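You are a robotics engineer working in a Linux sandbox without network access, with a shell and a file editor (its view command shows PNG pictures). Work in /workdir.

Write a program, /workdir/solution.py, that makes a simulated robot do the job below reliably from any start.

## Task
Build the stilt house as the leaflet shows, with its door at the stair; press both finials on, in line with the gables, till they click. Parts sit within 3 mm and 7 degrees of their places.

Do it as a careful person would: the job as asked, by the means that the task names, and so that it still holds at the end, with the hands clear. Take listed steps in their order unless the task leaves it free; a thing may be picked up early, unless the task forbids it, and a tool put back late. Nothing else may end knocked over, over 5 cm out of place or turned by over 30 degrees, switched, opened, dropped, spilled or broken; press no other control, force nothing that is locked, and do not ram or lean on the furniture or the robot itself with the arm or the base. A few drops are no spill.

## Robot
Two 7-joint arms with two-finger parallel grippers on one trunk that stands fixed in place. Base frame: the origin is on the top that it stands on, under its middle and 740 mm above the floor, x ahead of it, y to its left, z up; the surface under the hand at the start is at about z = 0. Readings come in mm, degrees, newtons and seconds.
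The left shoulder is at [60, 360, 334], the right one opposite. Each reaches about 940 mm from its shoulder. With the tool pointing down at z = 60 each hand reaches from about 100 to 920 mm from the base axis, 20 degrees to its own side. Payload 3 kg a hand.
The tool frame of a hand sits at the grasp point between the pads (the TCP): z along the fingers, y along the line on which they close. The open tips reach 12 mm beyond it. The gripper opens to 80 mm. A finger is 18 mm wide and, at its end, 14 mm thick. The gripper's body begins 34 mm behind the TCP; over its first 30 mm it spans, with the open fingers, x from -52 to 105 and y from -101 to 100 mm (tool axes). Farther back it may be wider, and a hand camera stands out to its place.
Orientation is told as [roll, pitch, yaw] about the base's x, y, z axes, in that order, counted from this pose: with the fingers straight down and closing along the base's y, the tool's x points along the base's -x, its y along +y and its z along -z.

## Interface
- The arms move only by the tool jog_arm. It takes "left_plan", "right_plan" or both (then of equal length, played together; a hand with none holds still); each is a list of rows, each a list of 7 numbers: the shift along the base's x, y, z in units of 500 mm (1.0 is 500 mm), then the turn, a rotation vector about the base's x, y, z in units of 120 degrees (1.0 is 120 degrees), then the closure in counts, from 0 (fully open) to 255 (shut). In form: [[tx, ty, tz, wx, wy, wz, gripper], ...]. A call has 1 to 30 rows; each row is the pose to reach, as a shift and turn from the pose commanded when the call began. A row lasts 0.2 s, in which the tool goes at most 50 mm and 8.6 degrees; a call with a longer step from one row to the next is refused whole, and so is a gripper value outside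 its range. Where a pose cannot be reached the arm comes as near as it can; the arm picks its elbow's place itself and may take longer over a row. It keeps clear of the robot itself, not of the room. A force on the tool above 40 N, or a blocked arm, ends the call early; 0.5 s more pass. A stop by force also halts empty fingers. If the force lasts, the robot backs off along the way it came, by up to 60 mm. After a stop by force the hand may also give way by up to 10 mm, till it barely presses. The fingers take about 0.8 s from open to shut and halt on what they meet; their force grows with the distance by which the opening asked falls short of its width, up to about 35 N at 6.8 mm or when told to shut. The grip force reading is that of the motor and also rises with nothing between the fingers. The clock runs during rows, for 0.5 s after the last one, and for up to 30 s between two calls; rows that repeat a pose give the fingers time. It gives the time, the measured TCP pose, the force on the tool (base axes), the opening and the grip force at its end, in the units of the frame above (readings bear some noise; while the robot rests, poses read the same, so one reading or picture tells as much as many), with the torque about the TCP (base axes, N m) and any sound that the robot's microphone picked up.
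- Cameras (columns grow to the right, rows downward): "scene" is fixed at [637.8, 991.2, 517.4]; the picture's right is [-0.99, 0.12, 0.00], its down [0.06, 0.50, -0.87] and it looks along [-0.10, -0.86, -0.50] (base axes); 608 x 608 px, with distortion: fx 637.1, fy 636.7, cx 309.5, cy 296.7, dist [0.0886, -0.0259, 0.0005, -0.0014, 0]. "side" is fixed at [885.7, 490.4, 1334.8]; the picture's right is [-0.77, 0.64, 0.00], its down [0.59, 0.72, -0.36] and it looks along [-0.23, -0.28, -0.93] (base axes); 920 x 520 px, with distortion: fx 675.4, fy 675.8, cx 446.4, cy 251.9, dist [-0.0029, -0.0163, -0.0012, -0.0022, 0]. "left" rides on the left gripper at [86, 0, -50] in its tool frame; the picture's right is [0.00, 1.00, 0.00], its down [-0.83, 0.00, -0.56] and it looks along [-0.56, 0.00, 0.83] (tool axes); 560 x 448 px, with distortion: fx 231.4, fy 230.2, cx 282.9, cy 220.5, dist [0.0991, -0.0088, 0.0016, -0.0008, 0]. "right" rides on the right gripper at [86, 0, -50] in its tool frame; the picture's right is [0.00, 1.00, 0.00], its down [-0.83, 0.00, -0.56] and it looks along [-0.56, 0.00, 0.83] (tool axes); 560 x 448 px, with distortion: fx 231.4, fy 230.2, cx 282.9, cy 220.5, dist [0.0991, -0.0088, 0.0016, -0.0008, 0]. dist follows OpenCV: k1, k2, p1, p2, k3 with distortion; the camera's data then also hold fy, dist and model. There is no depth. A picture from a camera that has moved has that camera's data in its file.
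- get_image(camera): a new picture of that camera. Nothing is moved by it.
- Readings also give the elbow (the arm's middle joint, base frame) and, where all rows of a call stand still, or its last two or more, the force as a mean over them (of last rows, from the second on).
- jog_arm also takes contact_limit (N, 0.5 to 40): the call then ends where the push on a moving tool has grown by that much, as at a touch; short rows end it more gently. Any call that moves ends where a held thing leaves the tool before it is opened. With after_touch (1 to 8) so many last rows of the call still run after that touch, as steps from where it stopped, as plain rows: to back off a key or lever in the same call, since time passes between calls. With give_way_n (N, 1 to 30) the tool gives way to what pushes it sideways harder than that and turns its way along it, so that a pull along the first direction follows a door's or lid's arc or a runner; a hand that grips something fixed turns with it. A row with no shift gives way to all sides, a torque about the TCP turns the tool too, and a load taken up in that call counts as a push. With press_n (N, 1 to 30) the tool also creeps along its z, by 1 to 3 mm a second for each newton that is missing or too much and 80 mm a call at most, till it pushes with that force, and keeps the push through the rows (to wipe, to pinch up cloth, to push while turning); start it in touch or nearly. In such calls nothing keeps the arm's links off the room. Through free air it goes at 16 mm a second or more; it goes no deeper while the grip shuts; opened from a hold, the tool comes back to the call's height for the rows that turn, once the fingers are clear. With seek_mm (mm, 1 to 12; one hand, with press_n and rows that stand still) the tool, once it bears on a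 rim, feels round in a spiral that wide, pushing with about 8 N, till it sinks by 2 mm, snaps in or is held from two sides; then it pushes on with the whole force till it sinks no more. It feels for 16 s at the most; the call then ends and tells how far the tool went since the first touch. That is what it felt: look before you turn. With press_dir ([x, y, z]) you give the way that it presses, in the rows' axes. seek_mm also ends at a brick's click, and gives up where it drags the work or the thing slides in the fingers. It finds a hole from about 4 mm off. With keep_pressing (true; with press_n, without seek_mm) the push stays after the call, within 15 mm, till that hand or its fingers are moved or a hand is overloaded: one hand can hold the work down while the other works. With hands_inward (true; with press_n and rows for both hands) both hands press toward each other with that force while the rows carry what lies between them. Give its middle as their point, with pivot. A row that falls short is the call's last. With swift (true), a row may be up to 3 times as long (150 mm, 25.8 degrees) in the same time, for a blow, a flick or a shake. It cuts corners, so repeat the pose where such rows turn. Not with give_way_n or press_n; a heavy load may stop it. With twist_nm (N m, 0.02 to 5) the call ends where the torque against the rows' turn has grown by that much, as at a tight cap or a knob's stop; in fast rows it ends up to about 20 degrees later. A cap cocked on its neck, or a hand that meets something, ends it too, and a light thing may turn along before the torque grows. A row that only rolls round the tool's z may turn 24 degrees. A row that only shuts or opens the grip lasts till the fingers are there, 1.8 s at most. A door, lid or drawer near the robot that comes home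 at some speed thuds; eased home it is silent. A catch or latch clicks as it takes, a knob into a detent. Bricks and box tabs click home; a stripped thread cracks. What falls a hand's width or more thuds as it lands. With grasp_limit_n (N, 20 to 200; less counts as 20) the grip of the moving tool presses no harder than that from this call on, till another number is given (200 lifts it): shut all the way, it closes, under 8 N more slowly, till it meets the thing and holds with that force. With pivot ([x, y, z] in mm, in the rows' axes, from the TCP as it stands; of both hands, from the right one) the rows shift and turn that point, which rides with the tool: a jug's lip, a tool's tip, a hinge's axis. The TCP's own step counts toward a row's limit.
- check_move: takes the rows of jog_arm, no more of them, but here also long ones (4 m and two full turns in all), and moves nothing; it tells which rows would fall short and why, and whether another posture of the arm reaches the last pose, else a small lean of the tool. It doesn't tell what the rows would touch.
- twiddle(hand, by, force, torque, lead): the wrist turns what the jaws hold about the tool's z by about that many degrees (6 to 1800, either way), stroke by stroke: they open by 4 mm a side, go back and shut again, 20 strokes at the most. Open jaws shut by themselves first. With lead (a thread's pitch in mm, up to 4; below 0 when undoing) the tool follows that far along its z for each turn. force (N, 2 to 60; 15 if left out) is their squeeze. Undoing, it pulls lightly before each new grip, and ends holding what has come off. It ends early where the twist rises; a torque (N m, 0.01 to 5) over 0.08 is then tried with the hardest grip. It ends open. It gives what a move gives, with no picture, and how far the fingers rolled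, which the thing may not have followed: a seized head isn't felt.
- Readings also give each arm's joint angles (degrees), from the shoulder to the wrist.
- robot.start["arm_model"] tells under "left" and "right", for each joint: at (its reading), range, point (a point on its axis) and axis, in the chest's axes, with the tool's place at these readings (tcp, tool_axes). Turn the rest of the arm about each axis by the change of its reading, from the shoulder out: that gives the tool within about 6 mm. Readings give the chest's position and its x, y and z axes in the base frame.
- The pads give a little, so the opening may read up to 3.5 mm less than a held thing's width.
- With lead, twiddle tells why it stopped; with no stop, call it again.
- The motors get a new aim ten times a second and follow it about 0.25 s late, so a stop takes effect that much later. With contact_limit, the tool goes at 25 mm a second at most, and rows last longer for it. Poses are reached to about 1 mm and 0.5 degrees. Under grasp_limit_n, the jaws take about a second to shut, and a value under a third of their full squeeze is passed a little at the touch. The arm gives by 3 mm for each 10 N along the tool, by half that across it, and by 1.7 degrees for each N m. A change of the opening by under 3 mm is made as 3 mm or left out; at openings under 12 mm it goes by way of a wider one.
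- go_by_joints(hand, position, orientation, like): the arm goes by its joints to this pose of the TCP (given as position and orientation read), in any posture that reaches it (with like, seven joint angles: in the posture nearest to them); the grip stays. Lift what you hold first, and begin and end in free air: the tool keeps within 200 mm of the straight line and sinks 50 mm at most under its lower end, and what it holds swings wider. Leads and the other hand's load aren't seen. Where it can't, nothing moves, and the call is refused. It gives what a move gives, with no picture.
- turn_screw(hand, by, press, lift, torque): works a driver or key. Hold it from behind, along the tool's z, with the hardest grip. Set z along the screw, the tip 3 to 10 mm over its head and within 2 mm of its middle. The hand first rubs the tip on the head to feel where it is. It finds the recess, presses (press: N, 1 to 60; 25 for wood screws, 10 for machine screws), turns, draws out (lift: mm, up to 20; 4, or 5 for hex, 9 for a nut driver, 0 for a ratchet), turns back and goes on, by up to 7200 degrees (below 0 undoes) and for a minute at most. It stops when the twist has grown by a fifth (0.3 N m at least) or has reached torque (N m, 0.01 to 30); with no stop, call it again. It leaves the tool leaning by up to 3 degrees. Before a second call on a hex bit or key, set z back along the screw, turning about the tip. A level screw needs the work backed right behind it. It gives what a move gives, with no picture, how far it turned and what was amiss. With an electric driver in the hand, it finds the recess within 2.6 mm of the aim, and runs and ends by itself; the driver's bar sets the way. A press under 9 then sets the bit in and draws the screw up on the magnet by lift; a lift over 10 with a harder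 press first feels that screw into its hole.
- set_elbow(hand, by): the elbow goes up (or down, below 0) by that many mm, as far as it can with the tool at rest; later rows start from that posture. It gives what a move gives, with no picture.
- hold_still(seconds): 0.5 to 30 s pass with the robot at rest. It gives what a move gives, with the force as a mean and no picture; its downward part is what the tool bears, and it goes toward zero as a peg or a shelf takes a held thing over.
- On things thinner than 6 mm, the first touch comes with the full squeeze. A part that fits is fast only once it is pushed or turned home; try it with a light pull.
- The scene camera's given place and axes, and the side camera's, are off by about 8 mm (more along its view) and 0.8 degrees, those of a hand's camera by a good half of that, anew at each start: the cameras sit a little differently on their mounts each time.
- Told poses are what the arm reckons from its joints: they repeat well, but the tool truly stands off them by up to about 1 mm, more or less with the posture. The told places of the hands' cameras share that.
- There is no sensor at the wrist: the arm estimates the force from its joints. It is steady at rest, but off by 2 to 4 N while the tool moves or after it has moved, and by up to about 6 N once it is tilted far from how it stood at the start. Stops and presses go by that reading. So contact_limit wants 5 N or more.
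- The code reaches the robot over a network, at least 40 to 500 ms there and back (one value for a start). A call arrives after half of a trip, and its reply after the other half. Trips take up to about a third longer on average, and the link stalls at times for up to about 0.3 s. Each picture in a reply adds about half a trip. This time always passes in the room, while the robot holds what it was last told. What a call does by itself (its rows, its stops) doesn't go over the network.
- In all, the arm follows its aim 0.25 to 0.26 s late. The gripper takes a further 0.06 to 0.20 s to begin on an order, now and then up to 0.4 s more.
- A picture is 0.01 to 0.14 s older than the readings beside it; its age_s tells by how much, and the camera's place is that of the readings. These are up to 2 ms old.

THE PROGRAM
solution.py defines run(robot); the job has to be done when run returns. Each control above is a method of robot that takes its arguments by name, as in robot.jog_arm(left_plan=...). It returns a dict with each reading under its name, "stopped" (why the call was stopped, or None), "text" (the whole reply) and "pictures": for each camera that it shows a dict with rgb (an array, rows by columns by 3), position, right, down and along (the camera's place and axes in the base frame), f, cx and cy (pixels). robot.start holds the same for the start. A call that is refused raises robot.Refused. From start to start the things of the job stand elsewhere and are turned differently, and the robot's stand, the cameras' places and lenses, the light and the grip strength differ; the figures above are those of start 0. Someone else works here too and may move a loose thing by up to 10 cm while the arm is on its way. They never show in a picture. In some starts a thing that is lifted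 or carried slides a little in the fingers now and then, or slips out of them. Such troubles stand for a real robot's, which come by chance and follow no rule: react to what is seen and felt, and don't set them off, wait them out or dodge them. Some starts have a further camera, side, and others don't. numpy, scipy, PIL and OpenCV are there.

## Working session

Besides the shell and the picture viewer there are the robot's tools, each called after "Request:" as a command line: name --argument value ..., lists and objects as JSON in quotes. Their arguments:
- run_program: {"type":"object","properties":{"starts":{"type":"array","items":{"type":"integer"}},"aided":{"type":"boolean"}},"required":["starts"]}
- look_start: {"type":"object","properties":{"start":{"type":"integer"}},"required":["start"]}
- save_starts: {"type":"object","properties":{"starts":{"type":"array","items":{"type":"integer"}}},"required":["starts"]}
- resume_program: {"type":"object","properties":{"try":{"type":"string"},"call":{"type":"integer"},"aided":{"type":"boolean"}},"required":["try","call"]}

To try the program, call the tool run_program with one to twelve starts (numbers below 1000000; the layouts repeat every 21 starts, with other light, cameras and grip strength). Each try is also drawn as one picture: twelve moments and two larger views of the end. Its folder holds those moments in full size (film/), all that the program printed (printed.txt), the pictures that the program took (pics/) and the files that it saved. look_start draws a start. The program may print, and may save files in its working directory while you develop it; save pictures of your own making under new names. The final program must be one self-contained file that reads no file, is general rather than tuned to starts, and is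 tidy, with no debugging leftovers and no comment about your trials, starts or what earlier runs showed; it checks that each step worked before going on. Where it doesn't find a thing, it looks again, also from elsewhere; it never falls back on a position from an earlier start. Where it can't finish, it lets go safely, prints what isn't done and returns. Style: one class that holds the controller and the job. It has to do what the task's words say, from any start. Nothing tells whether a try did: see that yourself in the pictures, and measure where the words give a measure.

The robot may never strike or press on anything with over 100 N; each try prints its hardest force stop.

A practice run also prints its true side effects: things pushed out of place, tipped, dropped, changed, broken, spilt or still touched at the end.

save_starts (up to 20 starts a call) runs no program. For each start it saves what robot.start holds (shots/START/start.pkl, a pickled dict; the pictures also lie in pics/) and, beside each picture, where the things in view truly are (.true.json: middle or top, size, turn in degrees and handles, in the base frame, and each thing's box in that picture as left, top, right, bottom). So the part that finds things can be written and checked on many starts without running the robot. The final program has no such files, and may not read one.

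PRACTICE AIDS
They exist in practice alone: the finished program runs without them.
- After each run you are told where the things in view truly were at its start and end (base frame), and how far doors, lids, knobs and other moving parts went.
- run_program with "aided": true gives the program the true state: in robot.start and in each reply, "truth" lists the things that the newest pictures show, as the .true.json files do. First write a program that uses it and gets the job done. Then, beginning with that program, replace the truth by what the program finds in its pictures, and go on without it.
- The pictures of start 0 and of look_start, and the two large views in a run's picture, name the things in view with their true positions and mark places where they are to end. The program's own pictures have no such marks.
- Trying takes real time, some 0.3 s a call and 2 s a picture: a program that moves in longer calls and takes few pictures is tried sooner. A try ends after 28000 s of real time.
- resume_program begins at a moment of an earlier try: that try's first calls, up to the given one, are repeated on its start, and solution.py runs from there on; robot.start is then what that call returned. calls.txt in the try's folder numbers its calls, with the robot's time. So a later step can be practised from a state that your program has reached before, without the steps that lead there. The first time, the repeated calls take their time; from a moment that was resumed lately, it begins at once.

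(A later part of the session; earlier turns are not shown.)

```bash
cd /workdir; cat src/p0_head* src/p1_geometry* src/p2_shapes*
```

```text
"""Builds the stilt house with two arms and their hand cameras.

Every part is known by its shape. Its place is found by laying that shape over the pictures;
grips and ways are then chosen so that hands and arms stay clear of all that stands about.
Lengths are in mm, angles in degrees, and a pose is a 4 x 4 matrix in the base frame.
"""
import contextlib
import functools
import heapq
import itertools
from types import SimpleNamespace as Record

import cv2
import numpy as np
from numpy.linalg import inv, norm
from scipy.ndimage import maximum_filter, uniform_filter
from scipy.spatial import ConvexHull
from scipy.spatial.distance import cdist
from scipy.spatial.transform import Rotation


class StiltHouseBuilder:
    """The controller of both arms, and the job that it does."""

    HANDS = ("left", "right")
    TOOL_DOWN = np.diag([-1.0, 1.0, -1.0, 1.0])
    CAMERA_PLACE = np.array([86.0, 0.0, -50.0])
    # The ranges of hue and of saturation, and the most brightness, where the table counts as white.
    TINTS = {"any": (0, 0, 1, 0, 0), "grey": (-60, 300, 0, 0.16, 2), "pale": (28, 65, 0.12, 0.33, 2),
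             "green": (80, 135, 0.2, 1, 2), "teal": (140, 195, 0.2, 1, 2), "red": (-12, 12, 0.4, 1, 2),
             "clay": (8, 31, 0.28, 0.9, 2), "brown": (10, 62, 0.27, 0.8, 0.66),
             "tan": (30, 39.5, 0.3, 0.55, 2), "yellow": (38, 52, 0.36, 1, 2)}
    COLOURS = list(TINTS)
    DEPTH_GRID = 4
    RACKS = {"wall rack": ("window wall", "door wall", "gable", "gable"), "stilt rack": ("stilt",) * 4}
    FIXTURES = (*RACKS, "leaflet")
    # Whence each hand looks over its side: the point aimed at, distance, heading and dip.
    OUTLOOKS = {"right": [((500, -170, 0), 400, 10, 72), ((520, -170, 0), 400, 90, 65),
                          ((490, -130, 0), 420, 160, 58)],
                "left": [((580, 430, 0), 400, 0, 75), ((600, 450, 0), 400, -70, 80),
                         ((520, 200, 0), 420, -90, 70), ((320, 430, 0), 420, -170, 62),
                         ((330, 130, 50), 420, -160, 60)]}
    CUBE_EDGES = np.array([np.roll((share, a, b), k) for a in (0, 1) for b in (0, 1)
                           for k in range(3) for share in np.linspace(0, 1, 30)])
    LEAST_MERIT = 0.35
    PASSING_SLACK = 12
    SHALLOW = (9.6, 10.4, 11.2, 12)
    FAIR_COST = 150
    TRAVEL_GAP = 14.0
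    FULL_OPENING = 80.0
    ROW_SHIFT, ROW_TURN = 45.0, 8.0

    def __init__(self, robot):
        self.robot = robot
        self.random = np.random.default_rng(0)
        self.shapes = self.make_shapes()
        self.arms = {hand: self.make_arm(hand) for hand in self.HANDS}
        self.feet = self.foot_balls()
        self.things, self.missing, self.seats = [], [], []
        self.board = self.table = None
        self.clicked = False
        self.note_readings(robot.start)

    # ------------------------------------------------------------------ geometry

    @staticmethod
    def pose(place=(0, 0, 0), turn=(0, 0, 0)):
        """The pose with this place and this rotation vector; both may be stacks."""
        place, turn = np.broadcast_arrays(np.asarray(place, float), np.asarray(turn, float))
        result = np.zeros(place.shape[:-1] + (4, 4))
        result[..., :3, :3] = Rotation.from_rotvec(np.radians(turn)).as_matrix()
        result[..., :3, 3] = place
        result[..., 3, 3] = 1
        return result

    @staticmethod
    def carry(pose, points):
        """Points of a pose's own frame in the outer frame."""
        return points @ pose[:3, :3].T + pose[:3, 3]

    @staticmethod
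    def difference(start, end):
        """The shift and the rotation vector that lead from one pose to another."""
        turn = cv2.Rodrigues(end[:3, :3] @ start[:3, :3].T)[0].ravel()
        return end[:3, 3] - start[:3, 3], np.degrees(turn)

    @staticmethod
    def unit(vectors):
        return vectors / (norm(vectors, axis=-1, keepdims=True) + 1e-9)

    @staticmethod
    def lean(pose, axis=(0, 0, 1)):
        """The angle between a pose's z and an axis."""
        return np.degrees(np.arccos(np.clip(pose[..., :3, 2] @ axis, -1, 1)))

    def moved(self, pose, shift=(0, 0, 0), turn=(0, 0, 0)):
        """A pose turned about its own origin and shifted, both in the outer axes."""
        result = self.pose(turn=turn) @ pose
        result[..., :3, 3] = pose[..., :3, 3] + shift
        return result

    def raised(self, pose, height):
        return self.moved(pose, (0, 0, height))

    def spun(self, yaw):
        return self.pose(turn=(0, 0, yaw))

    @staticmethod
    def rectangle(x, y, width, height):
        return np.array([[-1, -1], [1, -1], [1, 1], [-1, 1]]) * (width / 2, height / 2) + (x, y)

    @staticmethod
    def oval(x, y, radii, corners=16):
        angles = np.arange(corners) * 2 * np.pi / corners
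        return np.column_stack([np.cos(angles), np.sin(angles)]) * radii + (x, y)

    def rounded(self, width, height, radius):
        middles = self.rectangle(0, 0, width - 2 * radius, height - 2 * radius)
        points = np.vstack([self.oval(x, y, radius) for x, y in middles])
        return points[ConvexHull(points).vertices]

    @staticmethod
    def on_plane(outline, level, axis=2):
        return np.insert(np.asarray(outline, float), axis, level, axis=1)

    def prism(self, outline, low, high, axis=2):
        return np.vstack([self.on_plane(outline, level, axis) for level in (low, high)])

    def turned(self, profile, x=0, y=0):
        """The corners of a round solid, from pairs of radius and height."""
        return np.vstack([self.on_plane(self.oval(x, y, radius), z) for radius, z in profile])

    @staticmethod
    def depth_in(planes, points):
        """How deep points lie in a convex solid; negative outside."""
        return -(planes[:, :3] @ points.T + planes[:, 3:]).max(axis=0)

    # ------------------------------------------------------------------ the parts' shapes

    def make_shape(self, solids, paint, lines=(), step=1.5, symmetry=1, **facts):
        """Samples the edges and the skin of a union of convex solids.

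        paint names the colour at a point with a normal; lines are outlines on the faces,
        each with its face's normal; facts are kept with the shape.
        """
        hulls = [ConvexHull(corners) for corners in solids]
        planes = [np.unique(hull.equations.round(4), axis=0) for hull in hulls]
        edges, skin = [], []
        for index, hull in enumerate(hulls):
            others = planes[:index] + planes[index + 1:]
            edges.append(self.outer_edges(hull, others, step))
            skin.append(self.outer_skin(hull, others, 2 * step))
        for outline, normal in lines:
            ends = np.roll(outline, -1, axis=0) if len(outline) > 2 else outline[1:]
            edges += [self.edge_samples(a, b, normal, normal, step) for a, b in zip(outline, ends)]
        edges, skin = (self.random.permutation(np.vstack(rows)) for rows in (edges, skin))
        colours = np.array([self.COLOURS.index(paint(row[:3], row[3:])) for row in skin])
        painted = np.nonzero(colours)[0]
        ranks = [np.count_nonzero(colours[:k] == colours[k]) for k in painted]
        spots = painted[np.argsort(ranks, kind="stable")]
        corners = np.vstack(solids)
        low, high = corners.min(axis=0), corners.max(axis=0)
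        return Record(planes=planes, edges=edges, skin=skin[spots], colours=colours[spots],
                      corners=corners,
                      cloud=np.float32(np.vstack([corners, edges[:, :3], skin[:, :3]]).T.copy()),
                      step=step,
                      middle=(low + high) / 2, half=(high - low) / 2,
                      radius=norm(high - low) / 2, grasps=None,
                      twins=[self.spun(360 * k / symmetry) for k in range(symmetry)], **facts)

    def edge_samples(self, start, end, normal, other_normal, step):
        """Rows of point, direction and the normals of the two faces that meet there."""
        count = max(1, round(norm(end - start) / step))
        points = start + np.outer((np.arange(count) + 0.5) / count, end - start)
        rest = np.concatenate([self.unit(end - start), normal, other_normal])
        return np.hstack([points, np.tile(rest, (count, 1))])

    def covered(self, solids, points):
        return np.any([self.depth_in(planes, points) > 0 for planes in solids]
                      + [np.zeros(len(points), bool)], axis=0)

    def outer_edges(self, hull, others, step):
        """A solid's edges, without those that are buried or where a face goes on flat."""
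        normals, rows = hull.equations[:, :3], []
        for face, neighbours in enumerate(hull.neighbors):
            for corner, other in enumerate(neighbours):
                if other > face and normals[face] @ normals[other] < 0.9999:
                    start, end = hull.points[np.delete(hull.simplices[face], corner)]
                    rows.append(self.edge_samples(start, end, normals[face], normals[other], step))
        rows = np.vstack(rows)
        points, first, second = rows[:, :3], rows[:, 6:9], rows[:, 9:]
        keep = ~(self.covered(others, points + 0.2 * first)
                 & self.covered(others, points + 0.2 * second))
        for face, other in ((first, second), (second, first)):
            beyond = points + 0.5 * self.unit(other - face * (face * other).sum(1)[:, None])
            keep &= (self.covered(others, beyond + 0.1 * face)
                     | ~self.covered(others, beyond - 0.1 * face))
        return rows[keep]

    def some_faces(self, hull, count):
        """Faces of a solid, drawn by lot in keeping with their sizes."""
        triangles = hull.points[hull.simplices]
        areas = norm(np.cross(*(triangles[:, k] - triangles[:, 0] for k in (1, 2))), axis=1)
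        return self.random.choice(len(areas), count, p=areas / areas.sum())

    def outer_skin(self, hull, others, step):
        """Rows of point and normal, strewn over the free faces of a solid."""
        faces = self.some_faces(hull, int(hull.area / step ** 2))
        shares = self.random.dirichlet((1, 1, 1), len(faces))
        points = np.einsum("nk,nkd->nd", shares, hull.points[hull.simplices[faces]])
        normals = hull.equations[faces, :3]
        return np.hstack([points, normals])[~self.covered(others, points + 0.2 * normals)]

    def make_shapes(self):
        return {"board": self.board_shape(), "stilt": self.stilt_shape(),
                "floor": self.floor_shape(), "window wall": self.wall_shape(door=False),
                "door wall": self.wall_shape(door=True), "gable": self.gable_shape(),
                "jar": self.jar_shape(), "stair": self.stair_shape(), "roof": self.roof_shape(),
                "finial": self.finial_shape(), "leaflet": self.leaflet_shape(),
                "stilt rack": self.rack_shape(178, 30, 18), "wall rack": self.rack_shape(197, 104, 16)}

    def rack_shape(self, length, width, height):
        solids = [self.prism(self.rectangle(0, 0, length, width), 4, height),
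                  self.prism(self.rectangle(0, 0, length + 20, width + 20), 0, 4)]
        return self.make_shape(solids, lambda *_: "pale", step=2)

    def on_top(self, outlines, height, up=1.0):
        return [(self.on_plane(outline, height), np.array([0, 0, up])) for outline in outlines]

    def on_both_faces(self, outlines):
        return [(self.on_plane(outline, 2.5 * side, 1), np.array([0, side, 0.0]))
                for outline in outlines for side in (-1, 1)]

    def board_shape(self):
        holes = [self.rectangle(x, y, 12.4, 12.4) for x in (-44, 44) for y in (2, 44)]
        yard = self.oval(15.3, -60.9, (53.3, 30.5), 48)
        marks = [self.rectangle(0, -53.5, 33, 55), self.oval(47, -62, 10.4, 24)]
        marks += [np.array(pair) for pair in zip(yard, np.roll(yard, -1, axis=0))
                  if abs(pair[0][0] + pair[1][0]) > 36 or pair[0][1] < -60]

        def paint(point, normal):
            if normal[2] < 0.5:
                return "any"
            in_yard = norm((point[:2] - (15.3, -60.9)) / (53.3, 30.5)) < 1
            return "pale" if in_yard else "green"

        return self.make_shape([self.prism(self.rounded(190, 190, 11.6), 0, 18)], paint,
                               self.on_top(holes + marks, 18), step=3, colour="green")

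    def stilt_shape(self):
        solids = [self.prism(self.rectangle(0, 0, 11.8, 11.8), 0, 60),
                  self.turned([(3.4, 60), (3.4, 68), (1.7, 71)])]
        return self.make_shape(solids, lambda point, _: "brown" if point[2] < 60.1 else "any",
                               colour="brown", symmetry=4, pinches=[
                                   ((0, 0, z), axis, 12, (0, 7, 11, 15)) for z in (50, 40, 25, 10)
                                   for axis in np.eye(3)[:2]]
                               + [((0, 0, 35.5), (0, 0, 1), 71, (7, 10))])

    def floor_shape(self):
        signs = list(itertools.product((-1, 1), repeat=2))
        holes = [self.oval(44 * x, 21 * y, 3.7, 12) for x, y in signs]
        holes += [self.rectangle(34 * x, 35.5 * y, 20.4, 5.4) for x, y in signs]
        holes += [self.rectangle(x, 0, 5.4, 36.4) for x in (-59.5, 59.5)]
        solids = [self.prism(self.rounded(142, 96, 3), 0, 8),
                  self.prism(self.rectangle(0, 0, 55.8, 5.8), 8, 36)]
        return self.make_shape(
            solids, lambda point, normal: "tan" if abs(normal[2]) > 0.5 and point[2] < 9 else "any",
            self.on_top(holes, 8) + self.on_top(holes, 0, -1), step=2.5, colour="tan", symmetry=2,
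            pinches=[((x, 0, 24), (0, 1, 0), 6, (0, 5)) for x in (0, -15, 15)])

    def windows(self, places):
        return [self.rectangle(x, 28, *size) for x in places for size in ((22.5, 26.6), (16, 20))]

    def wall_shape(self, door):
        places = (-36, 36) if door else (-36, 0, 36)
        outlines = self.windows(places) + [[(-56, 45.6), (56, 45.6)]]
        boards = [self.rectangle(0, 25, 111.8, 50)]
        if door:
            outlines += [[(x, 0), (x, 42)] for x in (-15.2, 15.2)] + [[(-15, 42), (15, 42)]]
            boards = [self.rectangle(x, 25, 43.9, 50) for x in (-33.95, 33.95)]
            boards.append(self.rectangle(0, 44.5, 24, 11))
        boards += [self.rectangle(x, -4, 20, 8) for x in (-34, 34)]

        def paint(point, normal):
            x, _, z = point
            framed = min(abs(x - place) for place in places) < 12 and abs(z - 28) < 14
            framed |= door and abs(x) < 16
            return "any" if framed or abs(normal[1]) < 0.5 or not 0 < z < 45 else "teal"

        by_faces = [(x, 42) for x in (0, -18, 18, -45, 45)] + [(x, 4) for x in (-45, 45)]
        by_edges = [(-34, 21, 58), (34, 21, 58), (-56, 25, 50), (56, 25, 50),
                    (0, 44.5, 11) if door else (0, 25, 50)]
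        return self.make_shape([self.prism(board, -2.5, 2.5, 1) for board in boards], paint,
                               self.on_both_faces(outlines), step=2, colour="teal", symmetry=2,
                               pinches=[((x, 0, z), (0, 1, 0), 5, (0,)) for x, z in by_faces]
                               + [((x, 0, z), (0, 0, 1), width, self.SHALLOW) for x, z, width in by_edges])

    def gable_shape(self):
        outline = [(-38.9, 0), (38.9, 0), (38.9, 50), (3, 93), (-3, 93), (-38.9, 50)]
        boards = [outline, self.rectangle(0, -4, 36, 8)]
        outlines = self.windows([0]) + [[(-39, 46.8), (39, 46.8)], [(-36, 52), (36, 52)]]

        def paint(point, normal):
            x, _, z = point
            framed = abs(x) < 12 and abs(z - 28) < 14
            return "any" if framed or abs(normal[1]) < 0.5 or not 0 < z < 46 else "yellow"

        return self.make_shape([self.prism(board, -2.5, 2.5, 1) for board in boards], paint,
                               self.on_both_faces(outlines), step=2, colour="yellow", symmetry=2,
                               pinches=[((x, 0, z), (0, 1, 0), 5, (0,))
                                        for x, z in ((0, 70), (0, 78), (-28, 45), (28, 45), (0, 4))]
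                               + [((0, 0, -11.5), (1, 0, 0), 36, self.SHALLOW)])

    def jar_shape(self):
        profiles = ([(9.6, 0), (9.6, 5)], [(9.6, 5), (14.5, 16), (14.5, 23.5), (9.1, 30)],
                    [(9.1, 30), (10.6, 33)])
        return self.make_shape([self.turned(profile) for profile in profiles],
                               lambda _, normal: "clay" if abs(normal[2]) < 0.9 else "any",
                               self.on_top([self.oval(0, 0, 8)], 33), colour="clay", symmetry=24,
                               pinches=[((0, 0, 20), (x, y, 0), 29, (0, 5))
                                        for x, y in self.oval(0, 0, 1, 24)[:12]]
                               + [((0, 0, 16.5), (0, 0, 1), 33, (3,))])

    def stair_shape(self):
        heights = 15 + 10.5 * np.arange(5)
        solids = [self.prism(self.rectangle(0, 10.8 * (k - 2), 32, 10.8), 0, height)
                  for k, height in enumerate(heights)]
        return self.make_shape(solids, lambda _, normal: "grey" if normal[1] > -0.5 else "any",
                               colour="grey", pinches=[((0, y, z), (1, 0, 0), 32, (0, 6))
                                                       for y, z in ((8, 36), (0, 28), (16, 46))]
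                               + [((0, 0, 10), (0, 1, 0), 54, (10, 16)), ((0, 21.6, 28.5), (0, 0, 1), 57, (0, 10))])

    def roof_shape(self):
        solids = [self.prism([(-8, 60.8), (8, 60.8), (8, 82), (-8, 82)], -71, 71, 0)]
        for side in (-1, 1):
            slope = [(59.1 * side, 0), (53.9 * side, 0), (0, 64.1), (0, 70.3)]
            solids += [self.prism(slope, -71, 71, 0),
                       self.turned([(3, 82), (3, 88), (1.8, 90)], 57 * side)]

        def paint(point, normal):
            return "red" if point[2] < 82.1 and normal[2] > -0.1 else "any"

        return self.make_shape(solids, paint, step=2.5, colour="red", symmetry=2,
                               pinches=[((x, 0, 76), (0, 1, 0), 16, (0, 4)) for x in (0, -20, 20)]
                               + [((x, 48 * side, 10), (0, 0.766 * side, 0.643), 4, (0,))
                                  for x in (0, -60, 60) for side in (-1, 1)])

    def finial_shape(self):
        solids = [self.prism(self.rectangle(0, 0, 16, 16), 0, 12)]
        for side in (-1, 1):
            along = np.array([side * np.sin(np.radians(35.5)), np.cos(np.radians(35.5))])
            across = np.array([along[1], -along[0]])
            arm = [(0, 17.6) + along * a + across * b for a in (-8.5, 18.85) for b in (-2.25, 2.25)]
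            solids.append(self.prism(arm, -2, 2, 0))
        socket = (self.on_plane(self.oval(0, 0, 3.15, 12), 0), np.array([0, 0, -1.0]))
        return self.make_shape(solids, lambda *_: "yellow", [socket], step=1, colour="yellow",
                               symmetry=2, pinches=[((0, 0, z), axis, 16, (3, 6, 9, 12))
                                                    for z in (9, 11) for axis in np.eye(3)[:2]]
                               + [((0, 0, 17.1), (0, 0, 1), 34.3, (6, 9, 12))])

    def leaflet_shape(self):
        solids = [self.prism([(-96, 0), (96, 0), (-55, 264), (-60, 264)], -210, 210, 1)]
        face = self.pose((96, 0, 0), (0, -29.8, 0)) @ self.pose(turn=(69.3, 69.3, 69.3))
        prints = [("red", 127, 56, 24), ("red", -25, 64, 12), ("red", 153, 149, 10),
                  ("green", -150, 228, 16), ("green", -50, 208, 14), ("green", -152, 116, 14),
                  ("green", 50, 206, 12), ("green", 152, 204, 10)]

        def paint(point, normal):
            place = self.carry(inv(face), point)[:2]
            gap, colour = min((norm(place - (x, y)) - size, tint) for tint, x, y, size in prints)
            facing = normal @ face[:3, 2] > 0.9
            return colour if facing and gap < 0 else "grey" if facing and gap > 40 else "any"

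        outlines = [self.rectangle(127, 47.5, 68, 69), self.rectangle(127.5, 56.5, 53, 43)]
        lines = [(self.carry(face, self.on_plane(outline, 0)), face[:3, 2]) for outline in outlines]
        return self.make_shape(solids, paint, lines, step=4, colour="red")
```

```bash
cd /workdir; cat src/p3_arm* src/p4_motion* src/p5_views*
```

```text
    # ------------------------------------------------------------------ the arms

    def make_arm(self, hand):
        start = self.robot.start
        model = start["arm_model"][hand]
        chest = self.pose(start["chest position"])
        chest[:3, :3] = np.transpose(start["chest axes"])
        home = self.pose(model["tcp"])
        home[:3, :3] = Rotation.from_matrix(np.transpose(model["tool_axes"])).as_matrix()
        return Record(name=hand, at=np.array(model["at"]), limits=np.array(model["range"]),
                      points=self.carry(chest, np.array(model["point"])), home=chest @ home,
                      axes=self.unit(np.array(model["axis"]) @ chest[:3, :3].T),
                      eye=np.eye(4), sightings=[], bias=np.zeros(3), white=None,
                      view=None, closure=0, load=None, grasp=None, width=0)

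    def note_readings(self, reply):
        for hand, arm in self.arms.items():
            arm.told = self.pose(reply[f"{hand}_position"])
            arm.told[:3, :3] = Rotation.from_euler(
                "xyz", reply[f"{hand}_orientation"], degrees=True).as_matrix()
            arm.told = arm.told @ self.TOOL_DOWN
            arm.tool = self.moved(arm.told, arm.bias)
            arm.joints = np.array(reply[f"{hand}_joint angles"], float)
            arm.opening = reply[f"{hand}_gripper_width"]
            arm.force = np.array(reply[f"{hand}_wrist_force"], float)
            if arm.load:
                arm.load.pose = arm.tool @ arm.grasp

    def other(self, arm):
        return self.arms["left" if arm.name == "right" else "right"]

    @staticmethod
    def chain(arm, joints):
        """The tool's pose, and a point and the axis of each joint, at these angles."""
        turns = Rotation.from_rotvec(arm.axes * np.radians(joints - arm.at)[:, None]).as_matrix()
        link, points, axes = np.eye(4), np.empty((7, 3)), np.empty((7, 3))
        for k, turn in enumerate(turns):
            points[k] = link[:3, :3] @ arm.points[k] + link[:3, 3]
            axes[k] = link[:3, :3] @ arm.axes[k]
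            link[:3, :3] = link[:3, :3] @ turn
            link[:3, 3] = points[k] - link[:3, :3] @ arm.points[k]
        return link @ arm.home, points, axes

    def solve(self, arm, goal, joints, rounds=8):
        """Joint angles near the given ones that reach a pose, or None."""
        low, high = arm.limits[:, 0] + 2, arm.limits[:, 1] - 2
        for _ in range(rounds):
            tool, points, axes = self.chain(arm, joints)
            shift, turn = self.difference(tool, goal)
            if norm(shift) < 1 and norm(turn) < 0.5:
                return joints
            error = np.concatenate([shift / 300, np.radians(turn)])
            error *= min(1, 0.5 / norm(error))
            rates = np.hstack([np.cross(axes, tool[:3, 3] - points) / 300, axes]).T
            for _ in range(2):
                step = np.degrees(rates.T @ np.linalg.solve(rates @ rates.T + 1e-3 * np.eye(6),
                                                            error))
                stuck = ((joints <= low) & (step < 0)) | ((joints >= high) & (step > 0))
                if not stuck.any():
                    break
                rates[:, stuck] = 0
            joints = np.clip(joints + step, low, high)
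        return None

    def posture_for(self, arm, goal):
        """Joint angles for a pose, found from the plain posture that faces it."""
        x, y, _ = goal[:3, 3] - 200 * goal[:3, 2] - arm.points[0]
        joints = np.array([np.degrees(np.arctan2(y, x)) * arm.axes[0, 2], 10, 0, 125, 0, 45, 0])
        tool, _, axes = self.chain(arm, joints)
        twist = self.twist(tool, goal) * np.sign(axes[6, 2])
        middle = arm.limits[6].mean()
        joints[6] = np.clip((twist - middle + 180) % 360 - 180 + middle, *arm.limits[6])
        return self.solve(arm, goal, joints, rounds=25)

    @staticmethod
    def twist(start, end):
        """The part about the vertical of the turn between two poses."""
        turn = end[..., :2, :3] @ start[:2, :3].T
        return np.degrees(np.arctan2(turn[..., 1, 0] - turn[..., 0, 1], turn[..., 0, 0] + turn[..., 1, 1]))

    def link_balls(self, arm):
        """Rows of middle and radius that enclose the arm from its elbow to its flange."""
        tool, points, axes = self.chain(arm, arm.joints)
        elbow, wrist, flange = points[3], points[4], points[6]
        back = axes[4] * np.sign(axes[4] @ (elbow - wrist))
        balls = [(*points[2], 72), (*elbow, 75), (*wrist, 56)]
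        balls += [(*(wrist + back * length), 60) for length in (90, 170, 250, 330)]
        balls += [(*(wrist + back * length + axes[5] * side), 52)
                  for length in (0, 80) for side in (-70, 70)]
        balls += [(*(flange - tool[:3, 2] * length), 52) for length in (50, 105, 145)]
        return np.array(balls)

    def foot_balls(self):
        """Rows of middle and radius that enclose the columns under both shoulders."""
        return np.array([(x + ahead, y, z, radius) for x, y, _ in
                         (arm.points[0] for arm in self.arms.values())
                         for ahead, z, radius in ((-25, 20, 105), (0, 110, 70), (0, 190, 68),
                                                  (0, 260, 75), (0, 335, 125))])

    def arm_balls(self, arm):
        """Rows of middle and radius that enclose the arm with its hand and its load."""
        hand = np.array([(0, -70, -70, 52), (0, 0, -70, 58), (0, 70, -70, 52), (0, 0, -130, 90),
                         (85, 0, -55, 30), (0, -35, -10, 38), (0, 35, -10, 38)], float)
        if arm.load:
            hand = np.vstack([hand, [*self.carry(arm.grasp, arm.load.shape.middle),
                                     arm.load.shape.radius]])
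        hand[:, :3] = self.carry(arm.tool, hand[:, :3])
        return np.vstack([self.link_balls(arm), hand])

    @staticmethod
    def hand_boxes(opening):
        """The hand in its tool frame as boxes by two corners; the first four are the fingers."""
        half = opening / 2
        return np.array([[(-9.5, half, -10), (9.5, half + 15, 12)],
                         [(-9.5, -half - 15, -10), (9.5, -half, 12)],
                         [(-11, half, -36), (11, half + 26, -10)],
                         [(-11, -half - 26, -36), (11, -half, -10)],
                         [(-21, -102, -52), (21, 102, -34)],
                         [(-32, -104, -105), (32, 104, -52)],
                         [(-53, -18, -88), (-27, 18, -37)],
                         [(70, -16, -75), (106, 16, -35)],
                         [(30, -8, -95), (75, 8, -55)],
                         [(-70, -88, -160), (70, 88, -105)]], float)

    # ------------------------------------------------------------------ moving

    def rows(self, arm, poses):
        """The rows that lead a tool from where it stands through these poses."""
        return [[*(shift / 500).tolist(), *(turn / 120).tolist(), arm.closure]
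                for shift, turn in (self.difference(arm.tool, pose) for pose in poses)]

    def line(self, start, end, step=ROW_SHIFT):
        """Poses a row apart on the straight way between two poses."""
        shift, turn = self.difference(start, end)
        count = int(max(norm(shift) / step, norm(turn) / self.ROW_TURN)) + 1
        return [self.moved(start, shift * k / count, turn * k / count) for k in range(1, count + 1)]

    def note_move(self, reply):
        """Takes in the reply to a move. Tells whether the move went to its end."""
        self.note_readings(reply)
        self.clicked |= any(sound in str(reply.get("heard")) for sound in ("snap", "click"))
        for arm in self.arms.values():
            if arm.load and arm.opening < arm.width - 3.5:
                self.lose(arm.load, "has left the fingers")
        return not reply["stopped"] and "out of reach" not in reply["text"]

    def jog(self, arm, poses, **options):
        """Leads a tool through poses. Tells whether it went to their end without a stop."""
        for first in range(0, len(poses), 20):
            plan = {f"{arm.name}_plan": self.rows(arm, poses[first:first + 20])}
            if not self.note_move(self.robot.jog_arm(**plan, **options)):
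                return False
        return True

    def change_posture(self, arm, joints):
        """Brings an arm into another posture, with its tool where it is."""
        turn = Rotation.from_matrix((arm.told @ self.TOOL_DOWN)[:3, :3])
        try:
            return self.note_move(self.robot.go_by_joints(
                hand=arm.name, position=arm.told[:3, 3].tolist(),
                orientation=turn.as_euler("xyz", degrees=True).tolist(), like=joints.tolist()))
        except self.robot.Refused:
            return False

    def glide(self, arm, goal, step=ROW_SHIFT, **options):
        return self.jog(arm, self.line(arm.tool, goal, step), **options)

    def set_opening(self, arm, opening):
        arm.closure = int(round(255 * (1 - min(opening, self.FULL_OPENING) / self.FULL_OPENING)))
        self.jog(arm, [arm.tool])

    def arc(self, arm, start, end, twist):
        """Poses a row apart on a way round the shoulder, turning about the vertical by twist."""
        centre = arm.points[0, :2]
        near, far = (complex(*(pose[:2, 3] - centre)) for pose in (start, end))
        sweep = np.angle(far / near)
        _, swing = self.difference(start, self.moved(end, turn=(0, 0, -twist)))
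        rise = end[2, 3] - start[2, 3]
        length = norm([abs(far) - abs(near), sweep * max(abs(near), abs(far)), rise])
        count = int(max(length / self.ROW_SHIFT, norm([twist, norm(swing)]) / self.ROW_TURN)) + 1
        poses = []
        for share in np.arange(1, count + 1) / count:
            place = near * np.exp(1j * sweep * share) * (1 + (abs(far / near) - 1) * share) - near
            poses.append(self.moved(self.moved(start, turn=swing * share),
                                    (place.real, place.imag, rise * share), (0, 0, twist * share)))
        return poses

    def view_pose(self, target, distance, heading, dip):
        """The tool pose from which the camera looks at a point along a heading, dipping by dip."""
        tool = self.spun(heading) @ self.pose(turn=(0, dip - 56, 0)) @ self.TOOL_DOWN
        camera = np.array([86, 0, -50]) + distance * np.array([-0.56, 0, 0.83])
        return self.moved(tool, np.asarray(target) - tool[:3, :3] @ camera)

    # ------------------------------------------------------------------ pictures

    def look(self, arm):
        return self.make_view(arm, self.robot.get_image(camera=arm.name)["pictures"][arm.name])

    def make_view(self, arm, picture):
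        told = self.pose(picture["position"])
        axes = [picture[name] for name in ("right", "down", "along")]
        told[:3, :3] = Rotation.from_matrix(np.transpose(axes)).as_matrix()
        self.note_camera(arm, told)
        arm.view = Record(arm=arm, told=told, tool=arm.tool, offset=np.eye(4), play=0.0, maps=None,
                          image=cv2.GaussianBlur(picture["rgb"].astype(np.float32), (0, 0), 0.5),
                          focus=np.array([picture["f"], picture["fy"]]), lens=picture["dist"],
                          centre=np.array([picture["cx"], picture["cy"]]),
                          **self.shades(arm, self.other(arm)))
        return arm.view

    def shades(self, arm, other):
        """The robot's own parts that may hide things from an arm's camera."""
        balls = [self.link_balls(arm)[:7], self.link_balls(other), self.feet]
        hands = [(arm.tool, self.box_planes(self.hand_boxes(arm.opening)[:7])),
                 (other.tool, self.box_planes(self.hand_boxes(other.opening)))]
        return {"balls": np.vstack(balls), "hands": hands}

    def imagined_view(self, arm, other):
        """The view, without its picture, that an arm would have with both arms standing so."""
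        return self.changed(arm.view, told=arm.tool @ inv(arm.view.tool) @ arm.view.told,
                            offset=np.eye(4), **self.shades(arm, other))

    def note_camera(self, arm, camera):
        """Takes the tool's pose from that of its camera, which is told more exactly."""
        arm.sightings.append((arm.told, camera))
        system = [np.hstack([tool[:3, :3], np.eye(3)]) for tool, _ in arm.sightings[:10]]
        gaps = [seen[:3, 3] - tool[:3, 3] for tool, seen in arm.sightings[:10]]
        system += [np.diag([0.02] * 3 + [0.5] * 3)]
        gaps += [0.02 * self.CAMERA_PLACE, np.zeros(3)]
        mount = np.linalg.lstsq(np.vstack(system), np.concatenate(gaps), rcond=None)[0][:3]
        arm.bias = camera[:3, 3] - self.carry(arm.told, mount)
        arm.tool = self.moved(arm.told, arm.bias)

    @staticmethod
    def box_planes(boxes):
        normals = np.vstack([np.eye(3), -np.eye(3)])
        return [np.column_stack([normals, np.concatenate([-high, low])]) for low, high in boxes]

    @staticmethod
    def camera(view):
        return view.told @ view.arm.eye @ view.offset

    @staticmethod
    def project(view, points):
        """Pixels of points in a camera's own frame; far outside for those out of its sight."""
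        depth = np.maximum(points[..., 2], 1e-3)
        x, y = points[..., 0] / depth, points[..., 1] / depth
        square = np.minimum(x * x + y * y, 3)
        k1, k2, p1, p2, k3, fx, fy, cx, cy = np.r_[view.lens, view.focus, view.centre].tolist()
        stretch = 1 + square * (k1 + square * (k2 + square * k3)) + 2 * (p2 * x + p1 * y)
        columns = np.where(square < 3, (x * stretch + p2 * square) * fx + cx, -1e4)
        return np.stack([columns, (y * stretch + p1 * square) * fy + cy], axis=-1)

    @staticmethod
    def in_picture(view, pixels, rim=4):
        height, width = view.image.shape[:2]
        x, y = pixels[..., 0], pixels[..., 1]
        return (x > rim) & (y > rim) & (x < width - 1 - rim) & (y < height - 1 - rim)

    @staticmethod
    def ball_entry(balls, origin, ends):
        """The share of each way from the origin at which it first enters one of the balls."""
        ways, middles = ends - origin, balls[:, :3] - origin
        squares, along = (ways * ways) @ np.ones(3), middles @ ways.T
        room = along ** 2 - np.outer(norm(middles, axis=1) ** 2 - balls[:, 3] ** 2, squares)
        entry = (along - np.sqrt(np.maximum(room, 0))) / squares
        return np.where((room > 0) & (entry > 0), entry, np.inf).min(axis=0)

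    def solid_entry(self, pose, solids, origin, ends):
        """The share of each way from the origin at which it first enters one of the solids."""
        ways, origin = ((ends - origin) @ pose[:3, :3]).T, self.carry(inv(pose), origin)
        first = np.full(len(ends), np.inf)
        for planes in solids:
            rates = planes[:, :3] @ ways + 1e-9
            shares = -(planes[:, :3] @ origin + planes[:, 3] + 0.15)[:, None] / rates
            entry = np.where(rates < 0, shares, -np.inf).max(axis=0)
            hit = (entry > 0) & (entry < np.where(rates > 0, shares, np.inf).min(axis=0))
            first = np.where(hit, np.minimum(first, entry), first)
        return first

    def sight(self, view, points, things):
        """The share of each line of sight to these points that is free; over 1 where all is."""
        origin = self.camera(view)[:3, 3]
        free = self.ball_entry(view.balls, origin, points)
        for pose, solids in view.hands:
            free = np.minimum(free, self.solid_entry(pose, solids, origin, points))
        return np.minimum(free, self.free_share(origin, points, things))

    def free_share(self, origin, points, things):
        """The share of each way from the origin to a point at which it first enters a thing."""
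        free = np.full(len(points), np.inf)
        for thing in things:
            ball = np.append(self.middle(thing), thing.shape.radius)
            near = self.ball_entry(ball[None], origin, points) < 1
            near |= norm(ball[:3] - origin) < ball[3]
            if near.any():
                entry = self.solid_entry(thing.pose, thing.shape.planes, origin, points[near])
                free[near] = np.minimum(free[near], entry)
        return free

    def middle(self, thing):
        return self.carry(thing.pose, thing.shape.middle)

    def lowest(self, thing):
        return self.carry(thing.pose, thing.shape.corners)[:, 2].min()

    # ------------------------------------------------------------------ laying shapes over edges

    @staticmethod
    def facing(points, normals, origins):
        """About the cosine between each normal and the way from its point to each origin."""
        distances = norm(origins - points.mean(axis=0), axis=-1, keepdims=True)
        return (origins @ normals.T - (points * normals).sum(axis=1)) / distances

    def shown(self, edges, origins):
        """Which edges show from these places: outlines, sharp creases and painted lines."""
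        first, second = (self.facing(edges[:, :3], edges[:, k:k + 3], origins) for k in (6, 9))
        bend = (edges[:, 6:9] * edges[:, 9:]).sum(axis=1)
        marked = (bend < 0.8) | (bend > 0.9999)
        return ((first > 0) != (second > 0)) | (marked & (np.minimum(first, second) > 0.1))

    def visible_edges(self, view, thing, others):
        """Edge points of a thing in the camera's frame, with pixels, normals and weights."""
        seen, edges = inv(self.camera(view)) @ thing.pose, thing.shape.edges
        edges = edges[self.shown(edges, inv(seen)[:3, 3])]
        edges = edges[self.in_picture(view, self.project(view, self.carry(seen, edges[:, :3])))]
        edges = edges[self.sight(view, self.carry(thing.pose, edges[:, :3]), others) > 1]
        points = self.carry(seen, edges[:, :3])
        pixels = self.project(view, points)
        along = self.project(view, points + 0.1 * edges[:, 3:6] @ seen[:3, :3].T) - pixels
        weights = np.minimum(norm(along, axis=1) * 10 * thing.shape.step / 2, 1)
        return points, pixels, self.unit(along)[:, ::-1] * (-1, 1), weights

    @staticmethod
    def nearest_edge(view, pixels, normals, reach):
        """How far along each normal the picture's nearest good edge lies, and its strength."""
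        steps = np.arange(-reach - 1, reach + 1.01, 0.5)
        profile = 0
        for aside in (-1, 0, 1):
            places = pixels + aside * normals[:, ::-1] * (1, -1)
            places = (places[:, None] + normals[:, None] * steps[:, None]).astype(np.float32)
            profile = profile + cv2.remap(view.image, places, None, cv2.INTER_CUBIC,
                                          borderMode=cv2.BORDER_REPLICATE) / 3
        slope = norm(profile[:, 2:] - profile[:, :-2], axis=2)
        before, here, after, steps = slope[:, :-2], slope[:, 1:-1], slope[:, 2:], steps[2:-2]
        merit = here * ((here >= after) & (here > before)) * np.exp(-1.4 * (steps / reach) ** 2)
        best = np.arange(len(merit)), merit.argmax(axis=1)
        curve = np.minimum((before - 2 * here + after)[best], -1e-6)
        found = merit[best] > 0
        return (steps[best[1]] + 0.25 * (before - after)[best] / curve) * found, here[best] * found

    def edge_equations(self, view, thing, pivot, others, reach):
        """How edge pixels move with a thing and with the camera, how far they should, how surely."""
        points, pixels, normals, weights = self.visible_edges(view, thing, others)
        if len(points) < 5:
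            return None
        gaps, strengths = self.nearest_edge(view, pixels, normals, reach)
        weights *= np.clip((strengths - 3) / 15, 0, 1) / (1 + (gaps / (0.3 * reach)) ** 2) ** 2
        rates = np.column_stack([((self.project(view, points + 0.01 * axis) - pixels)
                                  * normals).sum(axis=1) * 100 for axis in np.eye(3)])
        camera = self.camera(view)
        outer = rates @ camera[:3, :3].T
        levers = self.carry(camera, points) - pivot
        return (np.hstack([outer, np.radians(np.cross(levers, outer))]),
                -np.hstack([rates, np.radians(np.cross(points, rates))]),
                gaps, weights / (0.4 + 0.15 * reach) ** 2)

    def fit(self, views, groups, reaches=(4, 3, 2, 1.5, 1.5), eyes=()):
        """Moves groups of things until their edges lie on those of the pictures.

        Each group comes with its spread, by which it may well be off. Each view may move by about
        its play, and the cameras of the arms in eyes may move on their mounts.
        """
        things = [thing for group, _ in groups for thing in group]
        others = things + self.without(self.things, things)
        spreads = [spread for _, spread in groups] + [self.spread((6, 6, 12), 1.5)] * len(eyes)
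        spreads += [self.spread(view.play, view.play / 6) for view in views]
        starts = [[thing.pose for thing in group] for group, _ in groups]
        mounts = [arm.eye for arm in eyes]
        values = np.array([np.zeros(6)] * (len(groups) + len(eyes))
                          + [np.linalg.pinv(spread) @ np.r_[self.difference(np.eye(4), view.offset)]
                             for view, spread in zip(views, spreads[-len(views):])])
        for reach in reaches:
            system, pull = np.eye(values.size), -values.ravel()
            for slot, view in enumerate(views, len(groups) + len(eyes)):
                slots = [slot] + [k for k, arm in enumerate(eyes, len(groups)) if arm is view.arm]
                for index, (group, _) in enumerate(groups):
                    for by_group, by_camera, gaps, weights in filter(None, (
                            self.edge_equations(view, thing, group[0].pose[:3, 3], others, reach)
                            for thing in group)):
                        rows = np.hstack([by_group @ spreads[index]]
                                         + [by_camera @ spreads[k] for k in slots])
                        columns = np.concatenate([6 * k + np.arange(6) for k in [index] + slots])
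                        system[np.ix_(columns, columns)] += rows.T @ (rows * weights[:, None])
                        pull[columns] += rows.T @ (weights * gaps)
            values += np.linalg.solve(system, pull).reshape(-1, 6)
            changes = iter(np.split(spread @ value, 2) for spread, value in zip(spreads, values))
            for (group, _), poses in zip(groups, starts):
                motion = self.moved(poses[0], *next(changes)) @ inv(poses[0])
                for thing, pose in zip(group, poses):
                    thing.pose = motion @ pose
            for arm, mount in zip(eyes, mounts):
                arm.eye = mount @ self.pose(*next(changes))
            for view in views:
                view.offset = self.pose(*next(changes))

    @staticmethod
    def spread(shifts, turns, axes=np.eye(4)):
        """Likely shifts and turns along and about a pose's axes, as the columns of a matrix."""
        sizes = np.concatenate([np.broadcast_to(shifts, 3), np.broadcast_to(turns, 3)])
        return np.kron(np.eye(2), axes[:3, :3]) * sizes

    @staticmethod
    def without(things, left_out):
        return [thing for thing in things if not any(thing is each for each in left_out)]

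    @staticmethod
    def changed(record, **changes):
        """A copy of a record with some fields changed, for trying things out."""
        return Record(**{**vars(record), **changes})

    def make_thing(self, kind, pose):
        return Record(kind=kind, shape=self.shapes[kind], pose=pose, seat=None, astray=False)
```

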